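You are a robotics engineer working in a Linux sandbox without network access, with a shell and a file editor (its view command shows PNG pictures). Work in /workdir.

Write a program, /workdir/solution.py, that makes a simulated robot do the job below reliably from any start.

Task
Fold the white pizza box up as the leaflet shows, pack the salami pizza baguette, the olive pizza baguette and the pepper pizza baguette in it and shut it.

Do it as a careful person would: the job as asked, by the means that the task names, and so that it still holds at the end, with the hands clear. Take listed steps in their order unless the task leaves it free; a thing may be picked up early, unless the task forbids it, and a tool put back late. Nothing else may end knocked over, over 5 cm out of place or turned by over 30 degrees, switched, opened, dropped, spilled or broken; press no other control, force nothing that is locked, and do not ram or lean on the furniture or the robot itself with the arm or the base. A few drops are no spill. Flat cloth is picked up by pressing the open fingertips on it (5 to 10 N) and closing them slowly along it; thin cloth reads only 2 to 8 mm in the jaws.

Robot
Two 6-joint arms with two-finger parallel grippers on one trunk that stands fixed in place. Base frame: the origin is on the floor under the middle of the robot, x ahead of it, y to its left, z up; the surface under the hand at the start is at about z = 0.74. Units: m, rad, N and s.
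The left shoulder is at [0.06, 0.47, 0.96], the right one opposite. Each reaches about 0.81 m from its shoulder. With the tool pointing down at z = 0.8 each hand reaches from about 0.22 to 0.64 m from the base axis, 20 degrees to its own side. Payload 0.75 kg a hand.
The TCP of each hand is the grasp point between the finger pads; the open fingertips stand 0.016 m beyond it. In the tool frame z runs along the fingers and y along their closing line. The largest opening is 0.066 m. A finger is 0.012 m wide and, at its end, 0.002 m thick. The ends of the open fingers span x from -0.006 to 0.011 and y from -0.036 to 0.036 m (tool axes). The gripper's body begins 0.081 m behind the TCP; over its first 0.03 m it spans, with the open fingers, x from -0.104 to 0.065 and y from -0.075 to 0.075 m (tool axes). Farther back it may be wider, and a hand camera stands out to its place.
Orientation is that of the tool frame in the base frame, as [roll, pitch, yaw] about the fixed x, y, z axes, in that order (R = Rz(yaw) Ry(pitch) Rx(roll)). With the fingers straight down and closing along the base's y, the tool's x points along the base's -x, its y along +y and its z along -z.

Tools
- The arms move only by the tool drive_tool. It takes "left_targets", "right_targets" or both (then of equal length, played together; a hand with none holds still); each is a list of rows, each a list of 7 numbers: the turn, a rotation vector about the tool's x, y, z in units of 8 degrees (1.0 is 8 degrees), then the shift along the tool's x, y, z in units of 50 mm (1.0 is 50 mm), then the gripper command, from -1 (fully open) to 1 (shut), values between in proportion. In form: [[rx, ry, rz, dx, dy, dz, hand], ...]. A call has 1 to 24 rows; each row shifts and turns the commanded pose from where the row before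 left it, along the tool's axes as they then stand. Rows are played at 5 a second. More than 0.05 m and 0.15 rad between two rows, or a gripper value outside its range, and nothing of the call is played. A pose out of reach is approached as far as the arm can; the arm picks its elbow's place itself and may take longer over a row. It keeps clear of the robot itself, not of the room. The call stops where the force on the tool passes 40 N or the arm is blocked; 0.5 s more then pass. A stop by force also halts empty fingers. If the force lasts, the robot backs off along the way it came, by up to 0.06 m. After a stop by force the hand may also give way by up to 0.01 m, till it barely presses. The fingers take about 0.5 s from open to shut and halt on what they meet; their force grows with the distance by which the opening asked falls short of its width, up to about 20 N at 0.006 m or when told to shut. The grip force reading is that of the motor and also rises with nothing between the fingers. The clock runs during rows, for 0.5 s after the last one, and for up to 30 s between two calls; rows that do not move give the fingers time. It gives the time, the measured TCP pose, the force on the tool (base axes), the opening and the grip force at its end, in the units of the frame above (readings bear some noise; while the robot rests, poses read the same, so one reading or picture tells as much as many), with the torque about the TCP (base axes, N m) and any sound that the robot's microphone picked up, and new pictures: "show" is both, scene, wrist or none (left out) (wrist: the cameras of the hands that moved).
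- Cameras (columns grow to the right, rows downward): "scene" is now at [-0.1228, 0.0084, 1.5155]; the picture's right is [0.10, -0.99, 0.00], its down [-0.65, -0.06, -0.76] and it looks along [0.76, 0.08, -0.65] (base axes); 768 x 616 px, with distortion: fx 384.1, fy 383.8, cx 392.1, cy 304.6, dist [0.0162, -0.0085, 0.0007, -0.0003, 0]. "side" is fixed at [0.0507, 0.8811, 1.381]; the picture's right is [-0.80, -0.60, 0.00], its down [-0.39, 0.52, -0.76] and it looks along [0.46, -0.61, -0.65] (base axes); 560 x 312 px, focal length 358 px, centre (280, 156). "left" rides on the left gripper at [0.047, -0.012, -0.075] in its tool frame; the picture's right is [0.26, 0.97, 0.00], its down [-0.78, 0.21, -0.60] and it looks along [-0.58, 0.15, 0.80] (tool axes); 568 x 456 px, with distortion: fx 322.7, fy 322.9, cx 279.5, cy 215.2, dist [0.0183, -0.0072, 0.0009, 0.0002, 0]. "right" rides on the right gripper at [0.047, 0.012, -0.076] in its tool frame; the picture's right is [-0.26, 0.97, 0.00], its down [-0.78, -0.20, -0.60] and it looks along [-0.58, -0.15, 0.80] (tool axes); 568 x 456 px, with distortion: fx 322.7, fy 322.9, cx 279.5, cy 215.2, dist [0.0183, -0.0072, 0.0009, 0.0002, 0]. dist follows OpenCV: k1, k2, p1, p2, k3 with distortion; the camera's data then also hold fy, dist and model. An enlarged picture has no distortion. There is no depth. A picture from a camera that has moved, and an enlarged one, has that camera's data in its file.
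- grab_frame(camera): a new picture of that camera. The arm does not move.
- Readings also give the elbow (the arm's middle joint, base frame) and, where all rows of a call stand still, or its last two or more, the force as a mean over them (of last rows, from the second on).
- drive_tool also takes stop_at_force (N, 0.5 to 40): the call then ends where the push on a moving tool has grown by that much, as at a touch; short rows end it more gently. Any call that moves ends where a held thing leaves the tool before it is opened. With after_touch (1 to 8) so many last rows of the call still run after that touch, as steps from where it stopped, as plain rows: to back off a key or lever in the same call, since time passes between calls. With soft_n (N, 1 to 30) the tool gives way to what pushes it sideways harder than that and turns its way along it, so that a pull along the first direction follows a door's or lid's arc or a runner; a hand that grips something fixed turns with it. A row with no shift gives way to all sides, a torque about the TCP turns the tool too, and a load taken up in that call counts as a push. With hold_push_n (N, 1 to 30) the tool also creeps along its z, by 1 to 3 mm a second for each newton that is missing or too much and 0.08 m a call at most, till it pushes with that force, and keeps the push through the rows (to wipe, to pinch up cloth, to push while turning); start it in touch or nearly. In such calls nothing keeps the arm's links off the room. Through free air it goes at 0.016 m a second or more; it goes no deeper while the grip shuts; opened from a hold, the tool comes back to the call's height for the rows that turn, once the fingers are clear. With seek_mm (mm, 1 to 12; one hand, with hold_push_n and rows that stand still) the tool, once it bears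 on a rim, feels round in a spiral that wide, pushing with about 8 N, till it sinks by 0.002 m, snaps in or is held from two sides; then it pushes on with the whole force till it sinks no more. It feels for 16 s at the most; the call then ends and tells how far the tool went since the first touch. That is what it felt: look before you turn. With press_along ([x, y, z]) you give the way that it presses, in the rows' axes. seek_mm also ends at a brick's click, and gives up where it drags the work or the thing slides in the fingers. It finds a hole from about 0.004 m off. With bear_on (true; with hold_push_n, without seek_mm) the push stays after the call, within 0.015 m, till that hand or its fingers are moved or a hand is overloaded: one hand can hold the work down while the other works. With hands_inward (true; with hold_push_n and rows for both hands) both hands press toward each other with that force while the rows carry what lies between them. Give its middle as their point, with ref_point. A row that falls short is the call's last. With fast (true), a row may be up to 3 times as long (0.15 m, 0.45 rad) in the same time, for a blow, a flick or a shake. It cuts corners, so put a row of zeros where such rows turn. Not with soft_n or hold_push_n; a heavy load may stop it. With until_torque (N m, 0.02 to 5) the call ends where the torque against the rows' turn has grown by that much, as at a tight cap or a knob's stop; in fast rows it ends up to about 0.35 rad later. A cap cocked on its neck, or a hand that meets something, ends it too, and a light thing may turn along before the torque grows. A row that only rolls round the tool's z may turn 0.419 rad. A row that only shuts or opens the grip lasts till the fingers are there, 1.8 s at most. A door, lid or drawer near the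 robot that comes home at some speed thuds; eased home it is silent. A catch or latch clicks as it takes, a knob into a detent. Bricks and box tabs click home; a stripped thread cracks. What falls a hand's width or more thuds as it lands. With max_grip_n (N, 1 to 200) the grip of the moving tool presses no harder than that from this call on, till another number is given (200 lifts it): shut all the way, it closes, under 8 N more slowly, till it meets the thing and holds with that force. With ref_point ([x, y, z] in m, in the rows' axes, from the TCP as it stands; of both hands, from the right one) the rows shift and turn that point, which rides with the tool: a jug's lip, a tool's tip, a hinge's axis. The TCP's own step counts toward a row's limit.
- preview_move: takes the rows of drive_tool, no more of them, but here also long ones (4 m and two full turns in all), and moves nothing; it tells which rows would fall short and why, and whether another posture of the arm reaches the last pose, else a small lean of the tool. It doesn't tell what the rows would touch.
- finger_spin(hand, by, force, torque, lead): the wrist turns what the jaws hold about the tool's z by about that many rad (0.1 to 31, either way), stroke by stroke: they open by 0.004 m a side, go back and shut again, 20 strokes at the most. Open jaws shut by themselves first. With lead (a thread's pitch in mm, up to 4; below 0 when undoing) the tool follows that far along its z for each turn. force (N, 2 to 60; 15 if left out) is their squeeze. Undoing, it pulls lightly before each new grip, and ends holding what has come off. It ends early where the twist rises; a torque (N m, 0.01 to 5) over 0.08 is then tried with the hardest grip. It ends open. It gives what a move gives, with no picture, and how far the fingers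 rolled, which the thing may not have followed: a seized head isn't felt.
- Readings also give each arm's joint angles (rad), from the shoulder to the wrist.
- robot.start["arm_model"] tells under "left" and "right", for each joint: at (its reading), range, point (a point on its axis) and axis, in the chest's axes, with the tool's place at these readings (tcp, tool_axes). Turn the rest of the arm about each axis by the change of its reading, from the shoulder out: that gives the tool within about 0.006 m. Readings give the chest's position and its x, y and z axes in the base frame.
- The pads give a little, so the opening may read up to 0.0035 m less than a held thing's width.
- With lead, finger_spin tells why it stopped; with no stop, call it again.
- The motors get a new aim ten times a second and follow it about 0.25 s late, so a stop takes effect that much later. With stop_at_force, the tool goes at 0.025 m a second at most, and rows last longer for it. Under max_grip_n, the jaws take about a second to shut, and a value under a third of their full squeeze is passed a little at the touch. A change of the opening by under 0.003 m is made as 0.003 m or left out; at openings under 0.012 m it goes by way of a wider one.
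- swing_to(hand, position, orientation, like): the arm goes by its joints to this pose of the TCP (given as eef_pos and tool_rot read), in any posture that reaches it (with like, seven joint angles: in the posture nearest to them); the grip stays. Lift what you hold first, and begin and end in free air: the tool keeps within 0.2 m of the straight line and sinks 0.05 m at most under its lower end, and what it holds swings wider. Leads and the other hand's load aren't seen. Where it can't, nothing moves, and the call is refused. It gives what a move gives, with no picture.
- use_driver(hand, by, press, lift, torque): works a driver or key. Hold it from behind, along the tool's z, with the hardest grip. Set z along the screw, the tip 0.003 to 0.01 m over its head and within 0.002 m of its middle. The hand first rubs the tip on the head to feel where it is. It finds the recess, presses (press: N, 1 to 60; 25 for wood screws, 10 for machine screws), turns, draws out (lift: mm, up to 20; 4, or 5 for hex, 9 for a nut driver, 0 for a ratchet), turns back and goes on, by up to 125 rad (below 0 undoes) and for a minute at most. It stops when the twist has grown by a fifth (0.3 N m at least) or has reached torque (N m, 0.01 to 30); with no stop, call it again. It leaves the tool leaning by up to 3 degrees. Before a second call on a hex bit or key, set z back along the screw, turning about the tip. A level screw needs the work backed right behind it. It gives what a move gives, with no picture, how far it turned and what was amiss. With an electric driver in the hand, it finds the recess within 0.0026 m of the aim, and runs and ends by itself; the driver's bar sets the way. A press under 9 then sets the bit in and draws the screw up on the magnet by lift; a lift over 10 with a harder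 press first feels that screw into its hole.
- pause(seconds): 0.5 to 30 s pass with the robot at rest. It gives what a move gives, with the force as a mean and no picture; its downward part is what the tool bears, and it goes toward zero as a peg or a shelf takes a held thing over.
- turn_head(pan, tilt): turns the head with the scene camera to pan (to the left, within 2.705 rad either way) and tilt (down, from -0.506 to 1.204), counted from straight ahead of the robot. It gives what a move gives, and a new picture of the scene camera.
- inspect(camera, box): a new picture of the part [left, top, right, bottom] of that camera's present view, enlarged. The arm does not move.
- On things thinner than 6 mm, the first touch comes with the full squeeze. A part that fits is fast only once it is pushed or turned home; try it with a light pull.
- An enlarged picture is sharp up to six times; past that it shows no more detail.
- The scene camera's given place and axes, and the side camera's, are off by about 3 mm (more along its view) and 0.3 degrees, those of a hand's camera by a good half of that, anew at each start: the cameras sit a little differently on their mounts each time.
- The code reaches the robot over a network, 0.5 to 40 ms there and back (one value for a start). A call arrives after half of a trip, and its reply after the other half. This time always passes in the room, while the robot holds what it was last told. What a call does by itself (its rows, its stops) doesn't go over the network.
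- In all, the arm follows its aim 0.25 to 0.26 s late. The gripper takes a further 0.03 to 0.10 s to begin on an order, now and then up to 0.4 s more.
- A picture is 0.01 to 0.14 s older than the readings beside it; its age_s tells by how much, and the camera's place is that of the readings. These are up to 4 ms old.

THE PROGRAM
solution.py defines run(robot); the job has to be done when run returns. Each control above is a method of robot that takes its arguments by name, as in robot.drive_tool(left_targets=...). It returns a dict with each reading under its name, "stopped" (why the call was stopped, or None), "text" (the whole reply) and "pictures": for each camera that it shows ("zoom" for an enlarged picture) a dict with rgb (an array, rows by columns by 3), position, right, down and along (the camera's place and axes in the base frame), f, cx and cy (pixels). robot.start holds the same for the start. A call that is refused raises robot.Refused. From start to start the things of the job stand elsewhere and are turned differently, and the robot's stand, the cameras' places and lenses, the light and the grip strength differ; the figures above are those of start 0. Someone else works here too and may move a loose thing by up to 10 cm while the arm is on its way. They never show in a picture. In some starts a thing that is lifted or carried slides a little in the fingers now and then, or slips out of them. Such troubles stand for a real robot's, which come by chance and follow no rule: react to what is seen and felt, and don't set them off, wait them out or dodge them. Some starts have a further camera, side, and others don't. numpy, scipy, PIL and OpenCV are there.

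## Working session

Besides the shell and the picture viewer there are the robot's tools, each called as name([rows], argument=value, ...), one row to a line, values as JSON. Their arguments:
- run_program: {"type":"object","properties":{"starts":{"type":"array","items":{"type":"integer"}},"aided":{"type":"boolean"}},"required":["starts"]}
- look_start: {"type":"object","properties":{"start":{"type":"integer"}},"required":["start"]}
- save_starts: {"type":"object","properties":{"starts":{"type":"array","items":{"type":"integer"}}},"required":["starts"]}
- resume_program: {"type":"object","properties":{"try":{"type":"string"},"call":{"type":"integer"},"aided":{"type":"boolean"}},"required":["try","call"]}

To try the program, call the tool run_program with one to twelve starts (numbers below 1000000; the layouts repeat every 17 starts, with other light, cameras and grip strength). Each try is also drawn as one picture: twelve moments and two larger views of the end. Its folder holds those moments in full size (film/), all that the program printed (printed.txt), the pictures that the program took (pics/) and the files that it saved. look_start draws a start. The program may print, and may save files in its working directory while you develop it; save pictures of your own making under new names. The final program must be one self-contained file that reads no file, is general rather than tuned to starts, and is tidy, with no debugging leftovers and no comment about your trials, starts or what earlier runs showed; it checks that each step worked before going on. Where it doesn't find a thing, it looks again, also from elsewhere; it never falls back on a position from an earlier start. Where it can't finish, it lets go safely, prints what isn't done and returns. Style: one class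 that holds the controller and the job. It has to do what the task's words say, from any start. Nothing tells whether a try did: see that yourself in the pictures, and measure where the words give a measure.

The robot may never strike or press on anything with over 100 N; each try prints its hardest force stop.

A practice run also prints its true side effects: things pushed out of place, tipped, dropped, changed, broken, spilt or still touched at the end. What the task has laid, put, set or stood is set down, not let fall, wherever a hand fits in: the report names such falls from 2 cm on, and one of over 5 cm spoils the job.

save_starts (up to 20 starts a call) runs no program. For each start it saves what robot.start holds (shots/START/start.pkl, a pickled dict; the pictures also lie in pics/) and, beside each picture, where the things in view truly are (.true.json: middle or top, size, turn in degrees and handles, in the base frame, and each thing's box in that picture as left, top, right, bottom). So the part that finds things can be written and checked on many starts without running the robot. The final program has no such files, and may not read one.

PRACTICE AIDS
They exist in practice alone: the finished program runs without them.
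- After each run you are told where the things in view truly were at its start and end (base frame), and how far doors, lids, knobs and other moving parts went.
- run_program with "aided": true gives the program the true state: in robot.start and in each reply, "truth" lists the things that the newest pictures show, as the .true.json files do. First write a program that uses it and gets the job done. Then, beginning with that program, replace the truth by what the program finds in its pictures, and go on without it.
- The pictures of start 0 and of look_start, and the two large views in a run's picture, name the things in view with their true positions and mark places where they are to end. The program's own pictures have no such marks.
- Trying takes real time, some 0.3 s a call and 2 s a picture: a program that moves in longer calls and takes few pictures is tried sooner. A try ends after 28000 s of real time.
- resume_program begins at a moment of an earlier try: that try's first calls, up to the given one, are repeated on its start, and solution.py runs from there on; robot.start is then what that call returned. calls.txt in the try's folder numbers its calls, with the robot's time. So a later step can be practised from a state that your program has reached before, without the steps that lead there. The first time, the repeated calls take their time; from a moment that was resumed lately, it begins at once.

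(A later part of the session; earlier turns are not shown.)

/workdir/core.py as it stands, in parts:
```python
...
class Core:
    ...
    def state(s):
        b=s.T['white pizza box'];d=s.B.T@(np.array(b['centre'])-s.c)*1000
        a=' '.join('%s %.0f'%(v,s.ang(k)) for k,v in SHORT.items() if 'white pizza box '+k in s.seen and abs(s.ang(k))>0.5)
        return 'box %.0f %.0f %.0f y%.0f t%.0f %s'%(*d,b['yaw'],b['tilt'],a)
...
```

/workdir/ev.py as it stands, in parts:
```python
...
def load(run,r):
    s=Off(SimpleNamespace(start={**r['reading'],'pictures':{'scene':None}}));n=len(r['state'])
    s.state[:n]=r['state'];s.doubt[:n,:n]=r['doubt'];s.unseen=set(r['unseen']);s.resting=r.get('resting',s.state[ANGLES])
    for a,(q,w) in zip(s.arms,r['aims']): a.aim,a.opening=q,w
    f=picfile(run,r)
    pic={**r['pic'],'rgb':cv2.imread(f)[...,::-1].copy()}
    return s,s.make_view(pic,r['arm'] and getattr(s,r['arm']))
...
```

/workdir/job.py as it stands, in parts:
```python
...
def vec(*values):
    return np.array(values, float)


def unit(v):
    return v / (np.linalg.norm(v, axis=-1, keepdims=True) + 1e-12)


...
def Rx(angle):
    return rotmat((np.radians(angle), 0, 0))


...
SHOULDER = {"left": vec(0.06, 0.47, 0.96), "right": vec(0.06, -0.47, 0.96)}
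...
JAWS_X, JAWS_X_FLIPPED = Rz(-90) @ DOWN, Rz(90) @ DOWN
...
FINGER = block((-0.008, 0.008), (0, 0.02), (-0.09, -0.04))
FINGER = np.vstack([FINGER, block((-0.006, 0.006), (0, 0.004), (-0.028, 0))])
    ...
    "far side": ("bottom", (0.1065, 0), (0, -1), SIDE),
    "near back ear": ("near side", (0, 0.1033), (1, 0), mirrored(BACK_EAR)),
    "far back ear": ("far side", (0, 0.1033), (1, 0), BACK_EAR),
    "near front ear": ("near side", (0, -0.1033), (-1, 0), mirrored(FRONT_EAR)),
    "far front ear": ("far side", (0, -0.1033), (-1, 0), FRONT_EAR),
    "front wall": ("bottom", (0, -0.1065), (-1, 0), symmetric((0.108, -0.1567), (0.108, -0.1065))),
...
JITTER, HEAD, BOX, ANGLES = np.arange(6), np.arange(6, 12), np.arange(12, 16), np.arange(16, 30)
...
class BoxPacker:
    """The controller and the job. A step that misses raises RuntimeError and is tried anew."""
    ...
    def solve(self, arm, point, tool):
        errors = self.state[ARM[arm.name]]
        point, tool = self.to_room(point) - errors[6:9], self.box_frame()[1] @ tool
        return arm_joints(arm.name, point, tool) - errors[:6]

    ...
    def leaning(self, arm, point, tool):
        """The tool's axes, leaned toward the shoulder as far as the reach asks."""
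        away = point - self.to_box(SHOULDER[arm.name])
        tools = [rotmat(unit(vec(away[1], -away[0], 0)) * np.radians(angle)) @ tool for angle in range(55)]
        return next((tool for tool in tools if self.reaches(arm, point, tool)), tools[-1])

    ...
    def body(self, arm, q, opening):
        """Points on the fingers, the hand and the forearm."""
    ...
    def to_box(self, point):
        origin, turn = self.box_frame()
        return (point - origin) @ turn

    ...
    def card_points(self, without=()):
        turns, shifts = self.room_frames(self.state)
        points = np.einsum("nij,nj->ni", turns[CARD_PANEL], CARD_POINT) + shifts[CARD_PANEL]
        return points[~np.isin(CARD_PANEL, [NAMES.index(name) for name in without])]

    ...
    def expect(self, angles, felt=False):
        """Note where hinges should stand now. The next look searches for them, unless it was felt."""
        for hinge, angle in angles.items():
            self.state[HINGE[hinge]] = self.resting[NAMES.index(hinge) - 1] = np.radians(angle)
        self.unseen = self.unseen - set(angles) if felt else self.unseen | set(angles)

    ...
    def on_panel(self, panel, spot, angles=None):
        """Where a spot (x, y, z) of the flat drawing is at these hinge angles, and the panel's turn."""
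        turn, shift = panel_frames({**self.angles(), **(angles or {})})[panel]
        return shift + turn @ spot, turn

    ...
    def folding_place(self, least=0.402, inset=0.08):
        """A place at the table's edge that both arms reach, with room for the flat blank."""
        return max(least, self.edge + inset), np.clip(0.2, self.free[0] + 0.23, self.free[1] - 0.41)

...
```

```bash
cd /workdir && grep -h -A12 "fold_front_ear far" runs/0[5-8]*/log.txt 2>/dev/null | grep -E "approach left|l 5 at" | cut -c1-150 | awk 'NR<=120'
```

```text
 234   526    approach left [ 133. -150.   32.] [ 133. -150.   82.]
 239   536       . l 5 at [ 127.1 -147.3   25.6] off [-5.4  2.3 -6.5] 0.7° w 0.0/0 F [2. 0. 4.] 
 182   449    approach left [ 133. -157.   37.] [ 132. -157.   86.]
 188   461       . l 5 at [ 139.8 -156.7   49.5] off [ 7.2  0.7 12.8] 2.8° w 0.0/0 F [-6.  6. 14.] 
 230   573    approach left [ 100. -157.   34.] [  99. -156.   84.]
 236   586       . l 5 at [  98.4 -158.6   39.7] off [-1.2 -2.   5.8] 1.1° w 0.0/0 F [-6.  4.  8.] 
 233   589    approach left [ 133. -150.   32.] [ 133. -150.   82.]
 239   601       . l 5 at [ 131.  -150.1   29.6] off [-1.7 -0.4 -2.6] 0.3° w 0.0/0 F [-3.  1.  3.] 
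 186   463    approach left [ 128. -152.   32.] [ 128. -152.   82.]
 192   474       . l 5 at [ 125.  -152.7   27.9] off [-3.4 -0.4 -4.3] 0.5° w 0.0/0 F [ 0. -0.  3.] 
 194   469    approach left [ 131. -151.   32.] [ 131. -151.   82.]
 200   481       . l 5 at [ 127.9 -150.    28.8] off [-3.2  0.8 -3.4] 0.6° w 0.0/0 F [-0.  0.  3.] 
 219   551    approach left [ 129. -152.   32.] [ 129. -152.   82.]
 225   563       . l 5 at [ 129.7 -150.9   31.1] off [ 0.7  1.3 -1.1] 0.2° w 0.0/0 F [ 2. -1.  3.] 
 202   489    approach left [ 132. -151.   32.] [ 132. -151.   82.]
 208   502       . l 5 at [ 131.8 -151.7   30.4] off [-0.2 -1.1 -1.8] 0.2° w 0.0/0 F [ 4. -3.  2.] 
 218   525    approach left [ 133. -150.   32.] [ 133. -150.   82.]
 224   536       . l 5 at [ 131.1 -149.3   30.5] off [-2.2  0.7 -1.7] 0.5° w 0.0/0 F [-2.  2.  4.] 
 232   545    approach left [ 132. -157.   36.] [ 132. -156.   85.]
 238   557       . l 5 at [ 137.5 -157.5   48.3] off [ 5.1 -0.6 12.1] 1.5° w 0.0/0 F [-9.  9. 11.] 
 184   465    approach left [ 129. -153.   33.] [ 129. -153.   83.]
 190   477       . l 5 at [ 126.6 -151.3   29.4] off [-2.5  1.6 -3.1] 0.6° w 0.0/0 F [-6.  5.  3.] 
 305   710    approach left [ 129. -152.   32.] [ 129. -152.   82.]
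 311   722       . l 5 at [ 129.5 -152.9   29.1] off [ 0.1 -0.6 -3.1] 0.3° w 0.0/0 F [ 2. -0.  4.] 
 340   796    approach left [ 130. -152.   32.] [ 130. -152.   82.]
 346   807       . l 5 at [ 131.9 -152.1   31.8] off [ 2.2  0.2 -0.4] 0.3° w 0.0/0 F [ 2. -1.  4.] 
 291   675    approach left [ 130. -152.   32.] [ 130. -152.   82.]
 297   687       . l 5 at [ 128.8 -152.2   31.4] off [-1.1  0.  -0.8] 0.2° w 0.0/0 F [-0.  1.  4.] 
 304   722    approach left [-132. -152.   32.] [-132. -152.   82.]
 333   753    approach left [ 130. -152.   32.] [ 130. -153.   82.]
 339   765       . l 5 at [ 130.4 -154.8   28.8] off [ 0.9 -2.3 -3.5] 0.2° w 0.0/0 F [-0.  2.  3.] 
 304   726    approach left [ 129. -152.   32.] [ 129. -152.   82.]
 310   739       . l 5 at [ 128.4 -151.7   30.9] off [-0.4  0.7 -1.3] 0.3° w 0.0/0 F [ 1. -2.  2.] 
 409   939    approach left [ 129. -152.   32.] [ 129. -152.   82.]
 415   950       . l 5 at [ 124.9 -154.4   30.6] off [-3.9 -2.1 -1.6] 0.8° w 0.0/0 F [-3.  2.  2.] 
 213   535    approach left [ 129. -152.   32.] [ 129. -152.   82.]
 219   548       . l 5 at [ 126.4 -153.5   30.6] off [-2.5 -1.2 -1.6] 0.4° w 0.0/0 F [-3.  1.  3.] 
 272   624    approach left [ 128. -152.   32.] [ 128. -152.   82.]
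 278   637       . l 5 at [ 128.  -152.9   30.6] off [-0.4 -0.6 -1.6] 0.2° w 0.0/0 F [ 2. -2.  3.] 
 281   654    approach left [ 128. -152.   32.] [ 128. -152.   82.]
 286   665       . l 5 at [ 128.4 -152.1   31.5] off [ 0.   0.2 -0.7] 0.2° w 0.0/0 F [ 2. -1.  3.] 
 292   697    approach left [-132. -152.   32.] [-132. -152.   82.]
 245   585    approach left [ 132. -156.   35.] [ 132. -156.   85.]
 251   599       . l 5 at [ 133.6 -158.    39.8] off [ 1.3 -1.6  4.5] 0.5° w 0.0/0 F [-7.  7.  6.] 
 230   584    approach left [ 134. -152.   32.] [ 134. -152.   82.]
 236   595       . l 5 at [ 131.2 -156.7   29. ] off [-2.7 -4.4 -3.1] 0.5° w 0.0/0 F [-1. -0.  4.] 
 226   592    approach left [ 134. -152.   32.] [ 134. -152.   82.]
 232   605       . l 5 at [ 130.1 -153.1   30.5] off [-3.5 -0.8 -1.6] 0.5° w 0.0/0 F [ 3. -2.  4.] 
 319   845    approach left [ 132. -152.   32.] [ 132. -152.   82.]
 325   856       . l 5 at [ 131.9 -151.6   30.9] off [ 0.   0.8 -1.3] 0.3° w 0.0/0 F [1. 1. 3.] 
 327   854    approach left [ 132. -153.   32.] [ 132. -153.   82.]
 333   867       . l 5 at [ 131.3 -152.1   30. ] off [-0.4  0.5 -2.2] 0.4° w 0.0/0 F [ 0. -0.  3.] 
 209   580    approach left [ 129. -152.   32.] [ 129. -152.   82.]
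 215   592       . l 5 at [ 125.7 -154.2   30.8] off [-3.2 -2.3 -1.3] 0.3° w 0.0/0 F [ 3. -3.  4.] 
 228   606    approach left [ 137. -155.   36.] [ 136. -154.   85.]
 234   618       . l 5 at [ 142.7 -153.6   46.1] off [ 6.   1.2 10.1] 1.8° w 0.0/0 F [-8.  8. 11.] 
 216   596    approach left [ 130. -152.   32.] [ 130. -152.   82.]
 222   608       . l 5 at [ 126.2 -153.3   30.7] off [-3.5 -1.1 -1.5] 0.4° w 0.0/0 F [-3.  0.  3.] 
 217   588    approach left [ 132. -151.   33.] [ 132. -151.   83.]
 223   600       . l 5 at [ 133.4 -151.8   30.8] off [ 1.3 -0.6 -1.7] 0.2° w 0.0/0 F [ 4. -3.  2.] 
 221   578    approach left [ 128. -152.   32.] [ 128. -152.   82.]
 227   588       . l 5 at [ 129.5 -153.2   31.9] off [ 1.5 -0.8 -0.3] 0.3° w 0.0/0 F [ 3. -1.  3.] 
 251   677    approach left [ 132. -151.   32.] [ 132. -151.   82.]
 257   689       . l 5 at [ 127.9 -151.    29.3] off [-3.8 -0.3 -2.9] 0.3° w 0.0/0 F [-9.  6.  3.] 
 218   587    approach left [ 129. -152.   32.] [ 129. -152.   82.]
 224   598       . l 5 at [ 125.5 -152.8   27.7] off [-3.5 -0.5 -4.5] 0.8° w 0.0/0 F [-10.   6.   4.] 
 249   700    approach left [ 134. -150.   32.] [ 134. -150.   82.]
 255   711       . l 5 at [ 134.9 -150.1   30.9] off [ 1.2 -0.1 -1.2] 0.3° w 0.0/0 F [-2.  1.  2.] 
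 218   587    approach left [ 131. -151.   32.] [ 131. -151.   82.]
 224   598       . l 5 at [ 129.4 -151.3   29.2] off [-2.  -0.8 -3. ] 0.3° w 0.0/0 F [ 3. -2.  3.] 
 251   656    approach left [ 131. -151.   32.] [ 131. -151.   82.]
 257   668       . l 5 at [ 130.8 -149.5   28.9] off [-0.7  1.3 -3.3] 0.4° w 0.0/0 F [ 5. -1.  2.] 
 248   643    approach left [ 128. -152.   32.] [ 128. -152.   82.]
 254   655       . l 5 at [ 128.7 -151.8   29.4] off [ 1.   0.5 -2.8] 0.2° w 0.0/0 F [-1.  2.  4.] 
 222   601    approach left [ 132. -151.   32.] [ 132. -151.   82.]
 228   613       . l 5 at [ 130.2 -152.3   30.7] off [-1.6 -1.3 -1.5] 0.2° w 0.0/0 F [ 2. -1.  3.] 
 216   590    approach left [ 133. -150.   32.] [ 133. -150.   82.]
 222   602       . l 5 at [ 132.7 -149.1   29.6] off [ 0.1  1.4 -2.6] 0.4° w 0.0/0 F [ 1. -0.  3.] 
 256   695    approach left [ 133. -150.   32.] [ 133. -150.   82.]
 262   706       . l 5 at [ 131.4 -149.3   32.4] off [-1.3  1.2  0.3] 0.2° w 0.0/0 F [1. 0. 3.] 
 219   594    approach left [ 129. -152.   32.] [ 129. -152.   82.]
 225   605       . l 5 at [ 127.4 -154.4   28.9] off [-1.4 -2.1 -3.3] 0.4° w 0.0/0 F [-4.  2.  3.] 
 249   648    approach left [ 132. -151.   32.] [ 132. -151.   82.]
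 255   660       . l 5 at [ 127.5 -149.9   28.4] off [-4.6  0.7 -3.7] 0.8° w 0.0/0 F [-7.  5.  3.] 
 210   568    approach left [ 131. -151.   32.] [ 131. -151.   82.]
 215   578       . l 5 at [ 128.  -151.9   30.8] off [-3.  -1.  -1.4] 0.5° w 0.0/0 F [-2.  0.  3.] 
 210   574    approach left [ 132. -151.   32.] [ 132. -151.   82.]
 216   586       . l 5 at [ 128.4 -150.5   28.3] off [-3.7  0.1 -3.8] 0.4° w 0.0/0 F [-3.  2.  3.] 
 230   615    approach left [ 135. -156.   37.] [ 135. -155.   86.]
 236   628       . l 5 at [ 146.4 -154.2   53.2] off [11.   1.8 16.5] 2.4° w 0.0/0 F [-6.  8. 13.] 
 274   737    approach left [  88. -151.   32.] [  88. -151.   82.]
 280   749       . l 5 at [  89.9 -149.8   32.3] off [ 1.7  0.9 -0.1] 0.6° w 0.0/0 F [-1. -0.  4.] 
 214   595    approach left [ 130. -152.   32.] [ 130. -152.   82.]
 220   606       . l 5 at [ 128.8 -153.6   32.7] off [-1.1 -1.4  0.5] 0.2° w 0.0/0 F [ 4. -1.  4.] 
 221   583    approach left [ 128. -153.   32.] [ 129. -153.   83.]
 227   595       . l 5 at [ 125.9 -152.9   30.3] off [-2.5 -0.1 -2.1] 0.4° w 0.0/0 F [-8.  6.  3.] 
 216   579    approach left [ 130. -152.   32.] [ 130. -152.   82.]
 222   590       . l 5 at [ 127.8 -152.    27.7] off [-2.4  0.1 -4.5] 0.3° w 0.0/0 F [-10.   5.   3.] 
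 212   586    approach left [ 129. -152.   32.] [ 129. -152.   82.]
 218   598       . l 5 at [ 127.7 -152.7   27.1] off [-1.7 -0.7 -5.1] 1.0° w 0.0/0 F [-6.  6.  3.] 
 212   574    approach left [ 129. -152.   32.] [ 129. -152.   82.]
 218   586       . l 5 at [ 126.7 -151.5   25.7] off [-2.4  0.7 -6.5] 0.6° w 0.0/0 F [-9.  4.  3.] 
 208   578    approach left [ 132. -150.   32.] [ 132. -150.   82.]
 214   590       . l 5 at [ 129.6 -152.2   30.5] off [-2.3 -1.9 -1.7] 0.1° w 0.0/0 F [ 2. -1.  4.] 
 230   604    approach left [ 131. -150.   32.] [ 131. -150.   82.]
 236   616       . l 5 at [ 126.2 -151.    29.2] off [-4.7 -0.7 -3. ] 0.5° w 0.0/0 F [-7.  3.  4.] 
 234   641    approach left [ 128. -152.   32.] [ 128. -152.   82.]
 240   653       . l 5 at [ 125.5 -150.8   26.9] off [-2.9  1.5 -5.3] 0.7° w 0.0/0 F [-6.  5.  4.] 
 213   585    approach left [ 128. -152.   32.] [ 128. -152.   82.]
 219   597       . l 5 at [ 124.8 -153.    28.9] off [-3.3 -0.8 -3.3] 0.5° w 0.0/0 F [ 4. -2.  3.] 
 228   606    approach left [ 132. -151.   32.] [ 132. -151.   82.]
 234   618       . l 5 at [ 132.6 -150.9   32.4] off [ 1.  -0.1  0.2] 0.2° w 0.0/0 F [ 4. -2.  2.] 
 241   652    approach left [-129. -153.   32.] [-129. -153.   82.]
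 252   674    approach left [ 133. -150.   32.] [ 133. -151.   82.]
 258   686       . l 5 at [ 130.2 -149.1   27.6] off [-2.6  1.4 -4.7] 0.6° w 0.0/0 F [-8.  5.  2.] 
 221   593    approach left [ 128. -152.   32.] [ 128. -152.   82.]
 227   606       . l 5 at [ 124.8 -150.7   26.8] off [-3.2  1.6 -5.4] 0.7° w 0.0/0 F [-12.   8.   4.] 
 234   625    approach left [ 129. -152.   32.] [ 129. -152.   82.]
 240   636       . l 5 at [ 129.9 -151.9   32.2] off [0.5 0.4 0.1] 0.2° w 0.0/0 F [ 2. -1.  2.] 
 246   669    approach left [-129. -152.   32.] [-129. -152.   82.]
```

```bash
cd /workdir && cat dry2.py | head -80; sed -n 295,333p job.py; sed -n 600,643p job.py; sed -n 1630,1727p job.py
```

```text
"""dry run of job.py on a perfect robot: python3 dry2.py layouts..."""
import sys,pickle,json,glob,traceback,collections
from job import *
import job,boxm
np.set_printoptions(precision=0,suppress=True,linewidth=190)
EDGE={0:.352,7:.345,13:.35}
class Dry(BoxPacker):
    def __init__(s,i):
        st=pickle.load(open('/workdir/shots/%d/start.pkl'%i,'rb'));s.i=i;s.init=True
        T={t['name']:t for f in glob.glob('/workdir/shots/%s/pics/*.true.json'%i) for t in (lambda j:j if isinstance(j,list) else j['things'])(json.load(open(f)))}
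        super().__init__(SimpleNamespace(start=st));s.init=False
        c,B=boxm.true_box(T);s.state[BOX]=(*c,np.radians(heading(B[:,0])))
        t=T.get('baking tray',{'centre':[.543,-.168],'yaw':90});s.tray0=[vec(*t['centre'][:2],.74),t['yaw']%180-90];s.food={}
        for k,n in enumerate(SLOTS):
            t=T.get(n+' pizza baguette',{'centre':[.463+.08*k,-.168],'yaw':90});s.food[n]=(vec(*t['centre'][:2],.74),t['yaw']%180)
        s.worst={};s.notes=[];s.rows=0
        for a in s.arms: a.pinched=False
    def note(s,k,v,limit):
        st=[f.name for f in traceback.extract_stack() if f.filename.endswith('job.py') and f.name not in('run','attempt','<lambda>','follow','shift','set_jaws','arrive','crease','approach','take','press_down','hold_open_box','clear_view','let_go','pinch')]
        k=('/'.join(st[-2:] if st[-1] in('travel','carry') else st[-1:]),k)
        if v<limit: s.worst[k]=min(s.worst.get(k,9e9),v)
    def joints(s,a): return super().joints(a) if s.init else a.aim
    def call(s,*a,**k): return {}
    def regain(s,a): a.adrift=False
    def width(s,a): return 0.05 if getattr(s,'jam',0) and a is s.left and 0.02<a.opening<0.055 else 0.047 if a.opening==0 and getattr(s,'loaded',0) else (0.002 if a.pinched else 0) if a.opening==0 else a.opening
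    def check_pinch(s,a): a.pinched=True
    def raise_side(s,side):
        s.jam=s.angle(side+' side')<24 or (side=='far' and s.angle('far side')<9);super().raise_side(side)
    def roll_wall(s,*a): super().roll_wall(*a);s.jam=False
    def let_go(s,a,*x,**k): a.pinched=False;super().let_go(a,*x,**k)
    def play(s,arms,courses,**k):
        s.heard='click click'
        for n,ts in enumerate(zip(*courses)):
            s.rows+=1
            for a,(q,w) in zip(arms,ts):
                j=np.degrees(np.abs(q-a.aim)).max();s.note(a.name[0]+' jump',-j,-22)
                a.aim=q;a.opening=w
                m=np.degrees(np.minimum(q-JOINT_RANGE[0],JOINT_RANGE[1]-q));m[2]-=14;m[4]-=4*(q[4]<1);s.note('%s q%d'%(a.name[0],m.argmin()),m.min(),2.5)
            if n%2 and n<len(courses[0])-1: continue
            B=[s.body(a,a.aim,a.opening) for a in s.arms]
            s.note('hands',cKDTree(B[0]).query(B[1],distance_upper_bound=.03)[0].min()*1000,20)
            for a in arms: s.note(a.name[0]+' room',s.room_gap(B[a is s.right][2*len(FINGER):])*1000,10)
        return True
    def look(s,arm=None): s.unseen.clear()
    def find_box(s): pass
    def zoom_on(s,*a): pass
    def hand_view(s,a): pass
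    def measure_table(s,v):
        s.edge=EDGE.get(s.i,.293);s.find_food();s.free=s.free[0],max(s.free[0]+0.70,s.card_points()[:,1].max()+0.015)
    def find_food(s):
        s.tray=list(s.tray0);s.free=s.tray[0][1]+np.abs(Rz(s.tray[1])[1,:2])@TRAY[:2],s.free[1]
        return dict(s.food)
    def sight_leaning(s,*a): return None
    def sight_baguette(s,v,p,y,h=0): return p,y
    def is_packed(s,k): return k in s.placed
    def drag_tray(s,shift):
        def dr(arm,shift,f):
            s.food={k:(p+shift*s.on_tray(p),y) for k,(p,y) in s.food.items()};s.tray0[0]=s.tray0[0]+shift
            s.notes.append('tray %s %s'%(arm.name[0],shift[:2]*1000));BoxPacker.drag(s,arm,shift,f)
        s.drag=dr;super().drag_tray(shift);del s.drag
    def grasp_baguette(s,a,p,y,pitch): s.loaded=1;s.notes.append('%s%d'%(a.name[0],pitch));super().grasp_baguette(a,p,y,pitch)
    def pack(s,kind): super().pack(kind);s.loaded=0;s.food[kind]=(s.to_room((SLOTS[kind],0,0)),90)
    def carry(s,place,*a,**k): s.notes.append('%s'%(np.array(place)*1000));super().carry(place,*a,**k)
    def travel(s,a,q,w,**k):
        try: super().travel(a,q,w,**k)
        except RuntimeError:
            s.notes.append('\n   from %s gap %.0f to %s gap %.0f room %.0f'%(np.degrees(a.aim),s.gaps(a,[(a.aim,w)])[0]*1000,np.degrees(q),s.gaps(a,[(q,w)])[0]*1000,s.room_gap(s.body(a,q,w))*1000));raise
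    def back_off(s): raise SystemError(traceback.format_exc().split('\n')[-12:])
def one(i):
    s=Dry(i);err=''
    try: s.run()
    except SystemError as e: err='FAIL '+' < '.join(l.split(' in ')[-1] for l in e.args[0] if ' in ' in l)
    return 'L%d rows %d %s %s\n   %s'%(i,s.rows,' '.join(s.notes),err,'; '.join('%s %s %.0f'%(*k,v) for k,v in s.worst.items()))
if __name__=='__main__':
    from multiprocessing import Pool
    for r in Pool(2).map(one,[int(a) for a in sys.argv[1:]] or range(17),1): print(r)

class BoxPacker:
    """The controller and the job. A step that misses raises RuntimeError and is tried anew."""

    def __init__(self, robot):
        self.robot, self.reading, self.heard = robot, robot.start, ""
        self.state = np.zeros(len(FIRST_DOUBT))
        self.state[BOX] = WORKSPACE
        self.doubt = np.diag(FIRST_DOUBT**2)
        self.unseen, self.resting = set(), np.zeros(len(HINGE))
        self.random = np.random.default_rng(0)
        self.edge, self.free = 0.25, (1.0, -1.0)
        self.tray = self.food_view = None
        self.tray_moved, self.placed = vec(0, 0, 0), set()
        self.scene, self.surveyed = robot.start["pictures"]["scene"], False
        self.left, self.right = self.arms = [SimpleNamespace(name=name) for name in SHOULDER]
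        for arm in self.arms:
            self.take_over(arm)
            arm.opening, arm.adrift = OPEN, True

    # ---- Driving the arms ----

    def call(self, control, **arguments):
        try:
            reply = getattr(self.robot, control)(**arguments)
        except self.robot.Refused as refusal:
            for arm in self.arms:
                arm.adrift = True
            raise RuntimeError(f"{control} was refused: {refusal}") from refusal
        if "left_eef_pos" in reply:
            self.reading = reply
        self.heard += "".join(line for line in reply["text"].split("\n") if "heard" in line)
        return reply

    def wait(self, seconds):
        for _ in range(seconds // 10):
            self.call("pause", seconds=10)

    def read(self, arm, name):

    # ---- The box as the filter has it ----

    def box_frame(self, state=None):
        place = (self.state if state is None else state)[BOX]
        return place[:3], rotmat((0, 0, place[3]))

    def angles(self, state=None):
        return dict(zip(HINGE, np.degrees((self.state if state is None else state)[ANGLES])))

    def angle(self, hinge):
        return self.angles()[hinge]

    def to_room(self, point):
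        origin, turn = self.box_frame()
        return origin + np.asarray(point) @ turn.T

    def to_box(self, point):
        origin, turn = self.box_frame()
        return (point - origin) @ turn

    def room_frames(self, state):
        """The turns and shifts of all panels, from the flat drawing to the room."""
        origin, turn = self.box_frame(state)
        turns, shifts = map(np.array, zip(*panel_frames(self.angles(state)).values()))
        return turn @ turns, origin + shifts @ turn.T

    def card_points(self, without=()):
        turns, shifts = self.room_frames(self.state)
        points = np.einsum("nij,nj->ni", turns[CARD_PANEL], CARD_POINT) + shifts[CARD_PANEL]
        return points[~np.isin(CARD_PANEL, [NAMES.index(name) for name in without])]

    def forget(self, indices, doubt):
        self.doubt[indices, :] = self.doubt[:, indices] = 0
        self.doubt[indices, indices] = np.square(doubt)

    def expect(self, angles, felt=False):
        """Note where hinges should stand now. The next look searches for them, unless it was felt."""
        for hinge, angle in angles.items():
            self.state[HINGE[hinge]] = self.resting[NAMES.index(hinge) - 1] = np.radians(angle)
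        self.unseen = self.unseen - set(angles) if felt else self.unseen | set(angles)

    # ---- Seeing ----


    # ---- The job ----

    def survey(self):
        """Find the box and the table, and learn the arms' errors from views of the flat blank."""
        for arm in self.arms:
            self.park(arm)
        self.find_box()
        self.measure_table(self.zoom_on(self.card_points(), 0.2))
        self.find_food()
        views = {"left": [((-0.05, 0.26, 0.11), Rx(-45) @ Ry(-22) @ DOWN), ((0.06, 0.1, 0.09), Ry(-45) @ JAWS_X),
                          ((-0.08, 0.08, 0.08), Ry(40) @ JAWS_X), ((0, -0.08, 0.08), JAWS_X_FLIPPED)],
                 "right": [((-0.05, -0.2, 0.15), Rz(60) @ Ry(-38) @ DOWN),
                           ((-0.06, -0.12, 0.08), Rx(27) @ JAWS_X_FLIPPED)]}
        for arm in self.arms:
            for point, tool in views[arm.name]:
                q = self.solve(arm, vec(*point), self.leaning(arm, vec(*point), tool))
                if within(q, JOINT_EASE) and self.gaps(arm, [(q, OPEN)])[0] > 0.025:
                    self.travel(arm, q, OPEN)
                    self.look(arm)
            self.park(arm)
        self.surveyed = True

    def withdraw(self, arm):
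        """Set down a baguette if one is held, open the jaws and draw the hand back."""
        self.regain(arm)
        loaded = arm.opening == 0 and self.width(arm) > 0.03
        if loaded:
            drop = max(self.hand(arm)[0][2] - 0.01, 0)
            self.shift(arm, (0, 0, -drop), stride=0.004, stop_at_force=6, may_stop=True)
        opening = 0.06 if loaded else min(OPEN, self.width(arm) + 0.018)
        self.set_jaws(arm, [opening] * 3, max_grip_n=200, may_stop=True)
        self.follow(arm, [self.backed(arm, self.hand(arm), 0.07)], stride=0.012, may_stop=True)

    def stand_back(self):
        """Let go of everything and park the arms, as far as each of them can."""
        for move, arm in product((self.withdraw, self.park), self.arms):
            if np.abs(arm.aim - PARKED).max() > 0.1:
                with suppress(RuntimeError):
                    move(arm)

    def back_off(self):
        self.stand_back()
        self.unseen.update(carried_by("back wall") if self.front_is_locked() else HINGE)
        self.find_box()

    def attempt(self, aim, done, step):
        """Repeat a step until a look shows it done, backing off whenever it misses."""
        for _ in range(TRIES):
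            if done():
                return
            try:
                step()
            except RuntimeError as miss:
                print(f"Trying to {aim}: {miss}.")
                self.back_off()
        if not done():
            raise RuntimeError(f"could not {aim}")

    def plan(self):
        """What is to be done in order: its name, how to tell that it is done, and how to do it."""
        def stands(hinge, least):
            return lambda: self.angle(hinge) > least

        return [
            ("survey the table", lambda: self.surveyed, self.survey),
            ("raise the near side wall", stands("near side", 72), partial(self.raise_side, "near")),
            ("raise the far side wall", stands("far side", 77), partial(self.raise_side, "far")),
            ("set the near side wall upright", stands("near side", 77), partial(self.raise_side, "near")),
            ("fold the ears in", lambda: not self.open_ears(), self.fold_ears),
            ("lock the front wall", self.front_is_locked, self.lock_front),
            ("raise the lid", lambda: self.lid_slope() > 45, self.raise_lid),
            ("fold the near wing in", stands("near wing", 81.5), partial(self.fold_wing, "near")),
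            ("fold the far wing in", stands("far wing", 81.5), partial(self.fold_wing, "far")),
            ("fold the flap in", stands("flap", 74), self.fold_flap),
            ("let go of the box", lambda: not self.holds(self.right), self.release_box),
            *[(f"pack the {kind} baguette", partial(self.is_packed, kind), partial(self.pack, kind))
              for kind in SLOTS],
            ("put the tray back", lambda: np.linalg.norm(self.tray_moved) < 0.02,
             lambda: self.drag_tray(-self.tray_moved)),
            ("shut the lid", self.is_shut, self.shut_lid),
        ]

    def run(self):
        plan = self.plan()
        for number, step in enumerate(plan):
            try:
                self.attempt(*step)
            except RuntimeError as failure:
                self.stand_back()
                print(f"Stopped: {failure}. Not done: {', '.join(aim for aim, *_ in plan[number:])}.")
                return
        print("The box is folded, packed and shut.")


def run(robot):
    BoxPacker(robot).run()
```

```bash
cd /workdir && cat wrap.py; python3 - <<'E'
import pickle
d=pickle.load(open('/workdir/runs/090_start199/ck_484.1_0.3097_-0.6059.pkl','rb'))
print(type(d), list(d)[:30] if hasattr(d,'keys') else None)
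E
```

```text
"""dev wrapper round job.py: logs against the truth, checkpoints for resume_program"""
import json,glob,pickle,traceback,time,os
from job import *
import job,boxm
np.set_printoptions(precision=1,suppress=True,linewidth=190)
CFG=json.load(open('/workdir/dev.json'))
TN=lambda h:'white pizza box '+h.replace('near wing','left lid wing').replace('far wing','right lid wing').replace('near','left').replace('far','right').replace('flap','lid flap')
SH=dict(zip(HINGE,'NS FS NB FB NF FF FW WT IW BW LID NW FWi FL'.split()))
TRACE='''drag survey drag_blank raise_side roll_wall tip_blank crease_wall lower_lid take restore_blank fold_back_ear fold_front_ear fold_ears raise_front lock_front hold_box release_box raise_lid
fold_wing fold_flap arrange make_room fetch_box drag_tray grasp_baguette pack shut_lid push_lid back_off approach pinch carry crease let_go press_down park regain find_box'''.split()
def short(a):
    if isinstance(a,SimpleNamespace): return getattr(a,'name','view')
    if isinstance(a,(str,int)): return str(a)
    if isinstance(a,float): return '%.3g'%a
    if isinstance(a,tuple) and len(a)==3 and isinstance(a[0],np.ndarray): return str((a[0]*1000).round())
    if isinstance(a,(tuple,np.ndarray)) and len(a) in(2,3) and np.isscalar(a[0]): return str((np.array(a)*1000).round())
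    return ''
class Dev(BoxPacker):
    def __init__(s,robot):
        s.f=open('log.txt','w');s.n=0;s.T={};s.depth=0;s.rec=[];s.first=0;s.adepth=0
        super().__init__(robot);s.see(robot.start) if 0 else s.note(robot.start)
    def log(s,*a): print('%4d %5.0f'%(s.n,s.reading['time_s']),' '*s.depth,*a,file=s.f,flush=True)
    def note(s,r):
        if r.get('truth'):
            s.now={t['name']:t for t in r['truth']};s.T.update(s.now)
    def call(s,control,**k):
        s.n+=1
        try: r=super().call(control,**k)
        except RuntimeError: s.n-=CFG.get('refused_uncounted',0);raise
        s.note(r)
        extra=[l for l in r['text'].split('\n') if l and not l.startswith(('left_','right_','time_s','chest','head pan','left joints','right joints','stops so'))]
        if control in('drive_tool','swing_to') and (extra or r.get('stopped')): s.log('  text:',r.get('stopped'),str(extra)[:300])
        return r
    def play(s,arms,courses,*a,**k):
        try: return super().play(arms,courses,*a,**k)
        finally:
            for arm in arms:
                p,R,_=s.hand(arm,s.joints(arm));P,Q,w=s.hand(arm)
                s.rec.append(dict(kind='lag',n=s.n,arm=arm.name,aim=arm.aim.copy(),sent=arm.sent.copy(),way=arm.way.copy(),q=s.joints(arm),by=[f.name for f in traceback.extract_stack()][-8:-1],adrift=arm.adrift,z=p[2]))
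                s.log('  .',arm.name[0],'%d'%len(courses[0]),'at',(p*1000).round(1),'off',((p-P)*1000).round(1),'%.1f°'%np.degrees(np.linalg.norm(rotvec(R.T@Q))),'w %.1f/%.0f'%(s.width(arm)*1000,w*1000),'F',np.array(s.read(arm,'contact_force')).round(),' '.join(x for x in k if x!='may_stop'))
            if CFG.get('film') and any(f.name in CFG['film'] for f in traceback.extract_stack()) and traceback.extract_stack()[-2].name!='travel':
                s.call('inspect',camera='scene',box=s.dbox());s.log('   film',s.truth_line())
    def dbox(s):
        sc=s.scene;cam=np.array(sc['position']),np.array([sc['right'],sc['down'],sc['along']]).T
        px=project(sc,cam,s.card_points());return np.clip([px.min(0)-25,px.max(0)+25],0,(768,616)).astype(int).ravel().tolist()
    def true_state(s):
        if 'white pizza box' not in getattr(s,'now',{}): return None
        c,B=boxm.true_box(s.now);return np.r_[c,np.radians(heading(B[:,0]))],{h:s.now[TN(h)]['now'] for h in HINGE if TN(h) in s.now}
    def truth_line(s):
        t=s.true_state()
        if not t: return ''
        return 'true box %s %.1f '%((t[0][:2]*1000).round(),np.degrees(t[0][3]))+' '.join('%s%.*f'%(SH[h],int(SH[h] in('FW','WT','IW')),a) for h,a in t[1].items() if abs(a)>2)
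    def refine(s,*a):
        r=super().refine(*a);s.share=r[2];return r
    def keep(s,kind,view,*args):
        s.rec.append(dict(kind=kind,n=s.n,thumb=view.picture['rgb'][::40,::40].copy(),pic={k:v for k,v in view.picture.items() if k!='rgb'},arm=view.arm and view.arm.name,reading={k:v for k,v in s.reading.items() if k not in('pictures','truth')},state=s.state.copy(),doubt=s.doubt.copy(),unseen=set(s.unseen),resting=s.resting.copy(),args=args,truth=s.true_state(),things=getattr(s,'now',None),aims=[(a.aim.copy(),a.opening) for a in s.arms]))
    def fit_box(s,view,*a):
        if s.T:
            for h in sorted(s.unseen) if len(s.unseen)<9 else []:
                if TN(h) not in s.now:
                    now=s.now;sc=s.scene;cam=np.array(sc['position']),np.array([sc['right'],sc['down'],sc['along']]).T
                    px=project(sc,cam,s.card_points()[CARD_PANEL==NAMES.index(h)].mean(0));s.call('inspect',camera='scene',box=np.clip([px-28,px+28],0,(768,616)).astype(int).ravel().tolist());s.now={**now,**s.now}
        s.keep('box',view,*a);t0=time.process_time();before=s.state[BOX].copy();ok=super().fit_box(view,*a);t=s.true_state();A=s.angles();bad=False
        line='LOOK %s %.2f (%.1fs) box %s %.1f'%('ok' if ok else 'FAIL',s.share,time.process_time()-t0,(s.state[BOX[:2]]*1000).round(),np.degrees(s.state[BOX[3]]))
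        if t:
            e=s.state[BOX]-t[0];line+=' err %s %.1f |'%((e[:2]*1000).round(1),np.degrees(e[3]))
            line+=' '.join('%s %.0f/%s%s'%(SH[h],A[h],'%.0f'%t[1][h] if h in t[1] else '?','!!' if abs(A[h]-t[1].get(h,A[h]))>7 else '') for h in HINGE if abs(A[h])>3 or abs(t[1].get(h,0))>3)
            if CFG.get('oracle') and (ok or a[0]>0.03):
                for h,v in t[1].items():
                    if abs(A[h]-v)>7: s.state[HINGE[h]]=s.resting[HINGE[h]-ANGLES[0]]=np.radians(v)
                if np.hypot(*e[:2])>0.006 or abs(e[3])>0.03: s.state[BOX]=t[0];line+=' BOX!!'
                ok=True
        else: line+=' |'+' '.join('%s %.0f'%(SH[h],A[h]) for h in HINGE if abs(A[h])>3)
        s.log(line,'unseen %s'%[SH[h] for h in s.unseen] if s.unseen else '');return ok
    def fit_hand(s,view):
        s.keep('hand',view);t0=time.process_time();q=s.joints(view.arm);p=s.hand(view.arm,q)[0];ok=super().fit_hand(view)
        s.log('HAND %s %s %.2f (%.1fs) tip moved %s'%(view.arm.name,'ok' if ok else 'FAIL',s.share,time.process_time()-t0,((s.hand(view.arm,q)[0]-p)*1000).round(1)),'joints',np.degrees(s.state[ARM[view.arm.name][:6]]).round(1),'base',(s.state[ARM[view.arm.name][6:9]]*1000).round(1));return ok
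    def make_view(s,*a): s.view=super().make_view(*a);return s.view
    def measure_table(s,view): s.keep('table',view);super().measure_table(view);s.log('TABLE edge %.3f free %s'%(s.edge,np.round(s.free,3).tolist()))
    def find_food(s):
        food=super().find_food();s.keep('food',s.view,s.free,s.tray);out=[]
        for k,v in [*food.items(),('tray',s.tray)]:
            t=getattr(s,'now',{}).get('baking tray' if k=='tray' else k+' pizza baguette')
            if v: out.append('%s %s %.0f'%(k,(v[0][:2]*1000).round(),v[1])+(' err %s %.0f'%(((v[0][:2]-t['centre'][:2])*1000).round(),(v[1]-t['yaw']+45)%90-45) if t else ''))
        s.log('FOOD',' | '.join(out));return food
    def sight_baguette(s,view,p,y,*a):
        s.keep('sight',view,p,y);r=super().sight_baguette(view,p,y,*a);s.log('SIGHT moved',((r[0]-p)*1000).round(1),r[1]-y);return r
    def attempt(s,aim,done,step):
        names=[p[0] for p in s.plan()];top=s.adepth==0;k=names.index(aim) if top else -1
        if top and k<s.first: return
        if top and k>CFG.get('until',99): raise SystemExit
        if top and k>s.first: s.checkpoint(k)
        s.adepth+=1;s.log('==' if top else '--',k,aim)
        def logged():
            try: step()
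            except RuntimeError as e: s.log('MISS',e,'<',' < '.join(f.name for f in traceback.extract_tb(e.__traceback__)[::-1] if f.name not in('traced','logged','<lambda>')));raise
        try: super().attempt(aim,done,logged)
        finally: s.adepth-=1
    def back_off(s):
        s.misses=getattr(s,'misses',0)+1
        if s.misses>CFG.get('misses',99):
            s.call('inspect',camera='scene',box=s.dbox());s.log('   film',s.truth_line());raise SystemExit
        super().back_off()
    def checkpoint(s,k):
        s.call('pause',seconds=0.5);r=s.reading
        d={n:v for n,v in s.__dict__.items() if n not in('robot','f','reading','rec','view','misses')};d['first']=k
        pickle.dump(d,open('ck_%.1f_%.4f_%.4f.pkl'%(r['time_s'],r['left_eef_pos'][0],r['right_eef_pos'][1]),'wb'));s.log('CHECKPOINT',k,'call',s.n)
    def raise_front(s):
        if s.__dict__.pop('raised',0): return
        super().raise_front();s.raised=1;s.checkpoint(5);del s.raised
    def resume(s):
        r=s.reading;key=lambda f:(lambda t,a,b:abs(t-r['time_s'])/3+abs(a-r['left_eef_pos'][0])*300+abs(b-r['right_eef_pos'][1])*300)(*map(float,f.split('ck_')[1][:-4].split('_')))
        f=min(glob.glob('/workdir/runs/*/ck_*.pkl'),key=key);s.__dict__.update(pickle.load(open(f,'rb')));s.log('resume',f,key(f))
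def tracer(name):
    def traced(s,*a,**k):
        s.log(name,*[x for x in map(short,a) if x]);s.depth+=1
        try: return getattr(base,name)(s,*a,**k)
        finally: s.depth-=1
    return traced
base=Dev
Dev=type('Dev',(base,),{n:tracer(n) for n in TRACE if hasattr(base,n) and n not in('regain','park')})
if CFG.get('exp'): exec(open('/workdir/'+CFG['exp']).read())
def run(robot):
    if robot.start['time_s']>0.5: robot.start.setdefault('pictures',{}).setdefault('scene',None)
    s=Dev(robot)
    try:
        if robot.start['time_s']>0.5: s.resume()
        s.run()
    except SystemExit: print('dev stop at call',s.n)
    except Exception: s.log(traceback.format_exc());print('CRASH',traceback.format_exc()[-300:])
    pickle.dump(s.rec,open('rec.pkl','wb'))
<class 'dict'> ['n', 'T', 'depth', 'first', 'adepth', 'heard', 'state', 'doubt', 'unseen', 'resting', 'random', 'edge', 'free', 'tray', 'food_view', 'tray_moved', 'placed', 'scene', 'surveyed', 'left', 'right', 'arms', 'now', 'share']
```

```bash
cd /workdir && cat > ear1.py <<'E'
import pickle
from job import *
np.set_printoptions(precision=0,suppress=True,linewidth=190)
d=pickle.load(open('/workdir/runs/090_start199/ck_484.1_0.3097_-0.6059.pkl','rb'))
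s=BoxPacker.__new__(BoxPacker);s.__dict__.update(d)
print(s.edge,s.free,s.folding_place(),s.state[BOX]*1000)
s.expect({'near side':84,'far side':86,'near back ear':85,'far back ear':84,'far front ear':-5})
def report(arm,point,tool,w=0):
    q=s.solve(arm,point,tool);b=s.to_box(s.body(arm,q,w));c=s.to_box(s.card_points())
    t=cKDTree(c);dist,idx=t.query(b);nf=2*len(FINGER)
    i=dist[:nf].argmin();j=nf+dist[nf:].argmin()
    return 'tip %s z %s lean %.0f q %s | finger %.0f at %s (tool %s) body %.0f at %s (tool %s)'%(point*1000,tool[:,2]*100,np.degrees(np.arccos(-tool[2,2])),np.degrees(q),dist[i]*1000,b[i]*1000,(b[i]-point)@tool*1000,dist[j]*1000,b[j]*1000,(b[j]-point)@tool*1000)
if __name__=='__main__':
  for place in [(.402,.2),(.402,.16),(.402,.13),(.402,.095),(.409,.095),(.385,.095),(.37,.095),(.432,.15),(.432,.2)]:
    s.state[BOX[:2]]=place;arm=s.left;ear='far front ear';sense=1
    def pose(angle, lift=0.0, off=0.009):
        point = s.on_panel(ear, vec(sense * 0.156, -0.1433, -off), {ear: angle})[0]
        point[2] = 0.05 + lift
        farthest = point + 0.02 * unit(point - s.to_box(SHOULDER[arm.name]))
        tool = s.leaning(arm, farthest, Rx(-27) @ JAWS_X_FLIPPED)
        return point + 0.02 * tool[:, 2], tool, 0.0
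    print(place,report(arm,*pose(-5,0,.018)))
E
python3 ear1.py
```

```text
0.2900000000000001 (np.float64(-0.19656084225307838), np.float64(0.49792091030163804)) (0.402, np.float64(0.08792091030163807)) [404.  90. 740.  -6.]
(0.402, 0.2) tip [ 131. -151.   32.] z [  0. -45. -89.] lean 27 q [ 35.  59.  52.  27.  54. 109.] | finger 14 at [ 127. -150.   47.] (tool [  6.   4. -14.]) body 23 at [109. -10.  74.] (tool [-106.   22. -101.])
(0.402, 0.16) tip [ 132. -152.   33.] z [  6. -51. -86.] lean 31 q [ 38.  62.  46.  28.  50. 110.] | finger 13 at [ 110. -125.   62.] (tool [ -8.  20. -40.]) body 14 at [108.  -9.  65.] (tool [-106.   22. -101.])
(0.402, 0.13) tip [ 134. -153.   34.] z [ 13. -58. -80.] lean 36 q [ 40.  63.  47.  32.  42. 107.] | finger 10 at [ 110. -124.   59.] (tool [ -8.  20. -40.]) body 3 at [107.  -8.  51.] (tool [-106.   22. -101.])
(0.402, 0.095) tip [ 136. -155.   36.] z [ 21. -68. -70.] lean 45 q [42. 64. 48. 41. 32. 97.] | finger 6 at [ 109. -123.   54.] (tool [ -8.  20. -40.]) body 4 at [114.   9.  52.] (tool [-106.   11. -128.])
(0.409, 0.095) tip [ 136. -156.   37.] z [ 24. -71. -67.] lean 48 q [41. 64. 49. 46. 29. 91.] | finger 4 at [ 109. -123.   52.] (tool [ -8.  20. -40.]) body 1 at [108. -18.  33.] (tool [ -95.   22. -101.])
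(0.385, 0.095) tip [ 134. -154.   35.] z [ 15. -63. -76.] lean 40 q [ 43.  63.  47.  34.  37. 107.] | finger 8 at [ 109. -123.   57.] (tool [ -8.  20. -40.]) body 4 at [107. -17.  49.] (tool [ -95.   22. -101.])
(0.37, 0.095) tip [ 133. -153.   34.] z [ 11. -58. -81.] lean 36 q [ 44.  63.  45.  29.  42. 113.] | finger 10 at [ 110. -124.   59.] (tool [ -8.  20. -40.]) body 3 at [108.  -8.  52.] (tool [-106.   22. -101.])
(0.432, 0.15) tip [ 135. -154.   35.] z [ 17. -61. -77.] lean 39 q [ 36.  63.  47.  35.  40. 100.] | finger 8 at [ 109. -123.   57.] (tool [ -8.  20. -40.]) body 3 at [107.  -9.  44.] (tool [-106.   22. -101.])
(0.432, 0.2) tip [ 133. -152.   33.] z [  6. -50. -86.] lean 30 q [ 33.  62.  46.  28.  53. 106.] | finger 13 at [ 110. -125.   62.] (tool [ -8.  20. -40.]) body 15 at [108.  -9.  65.] (tool [-106.   22. -101.])
```

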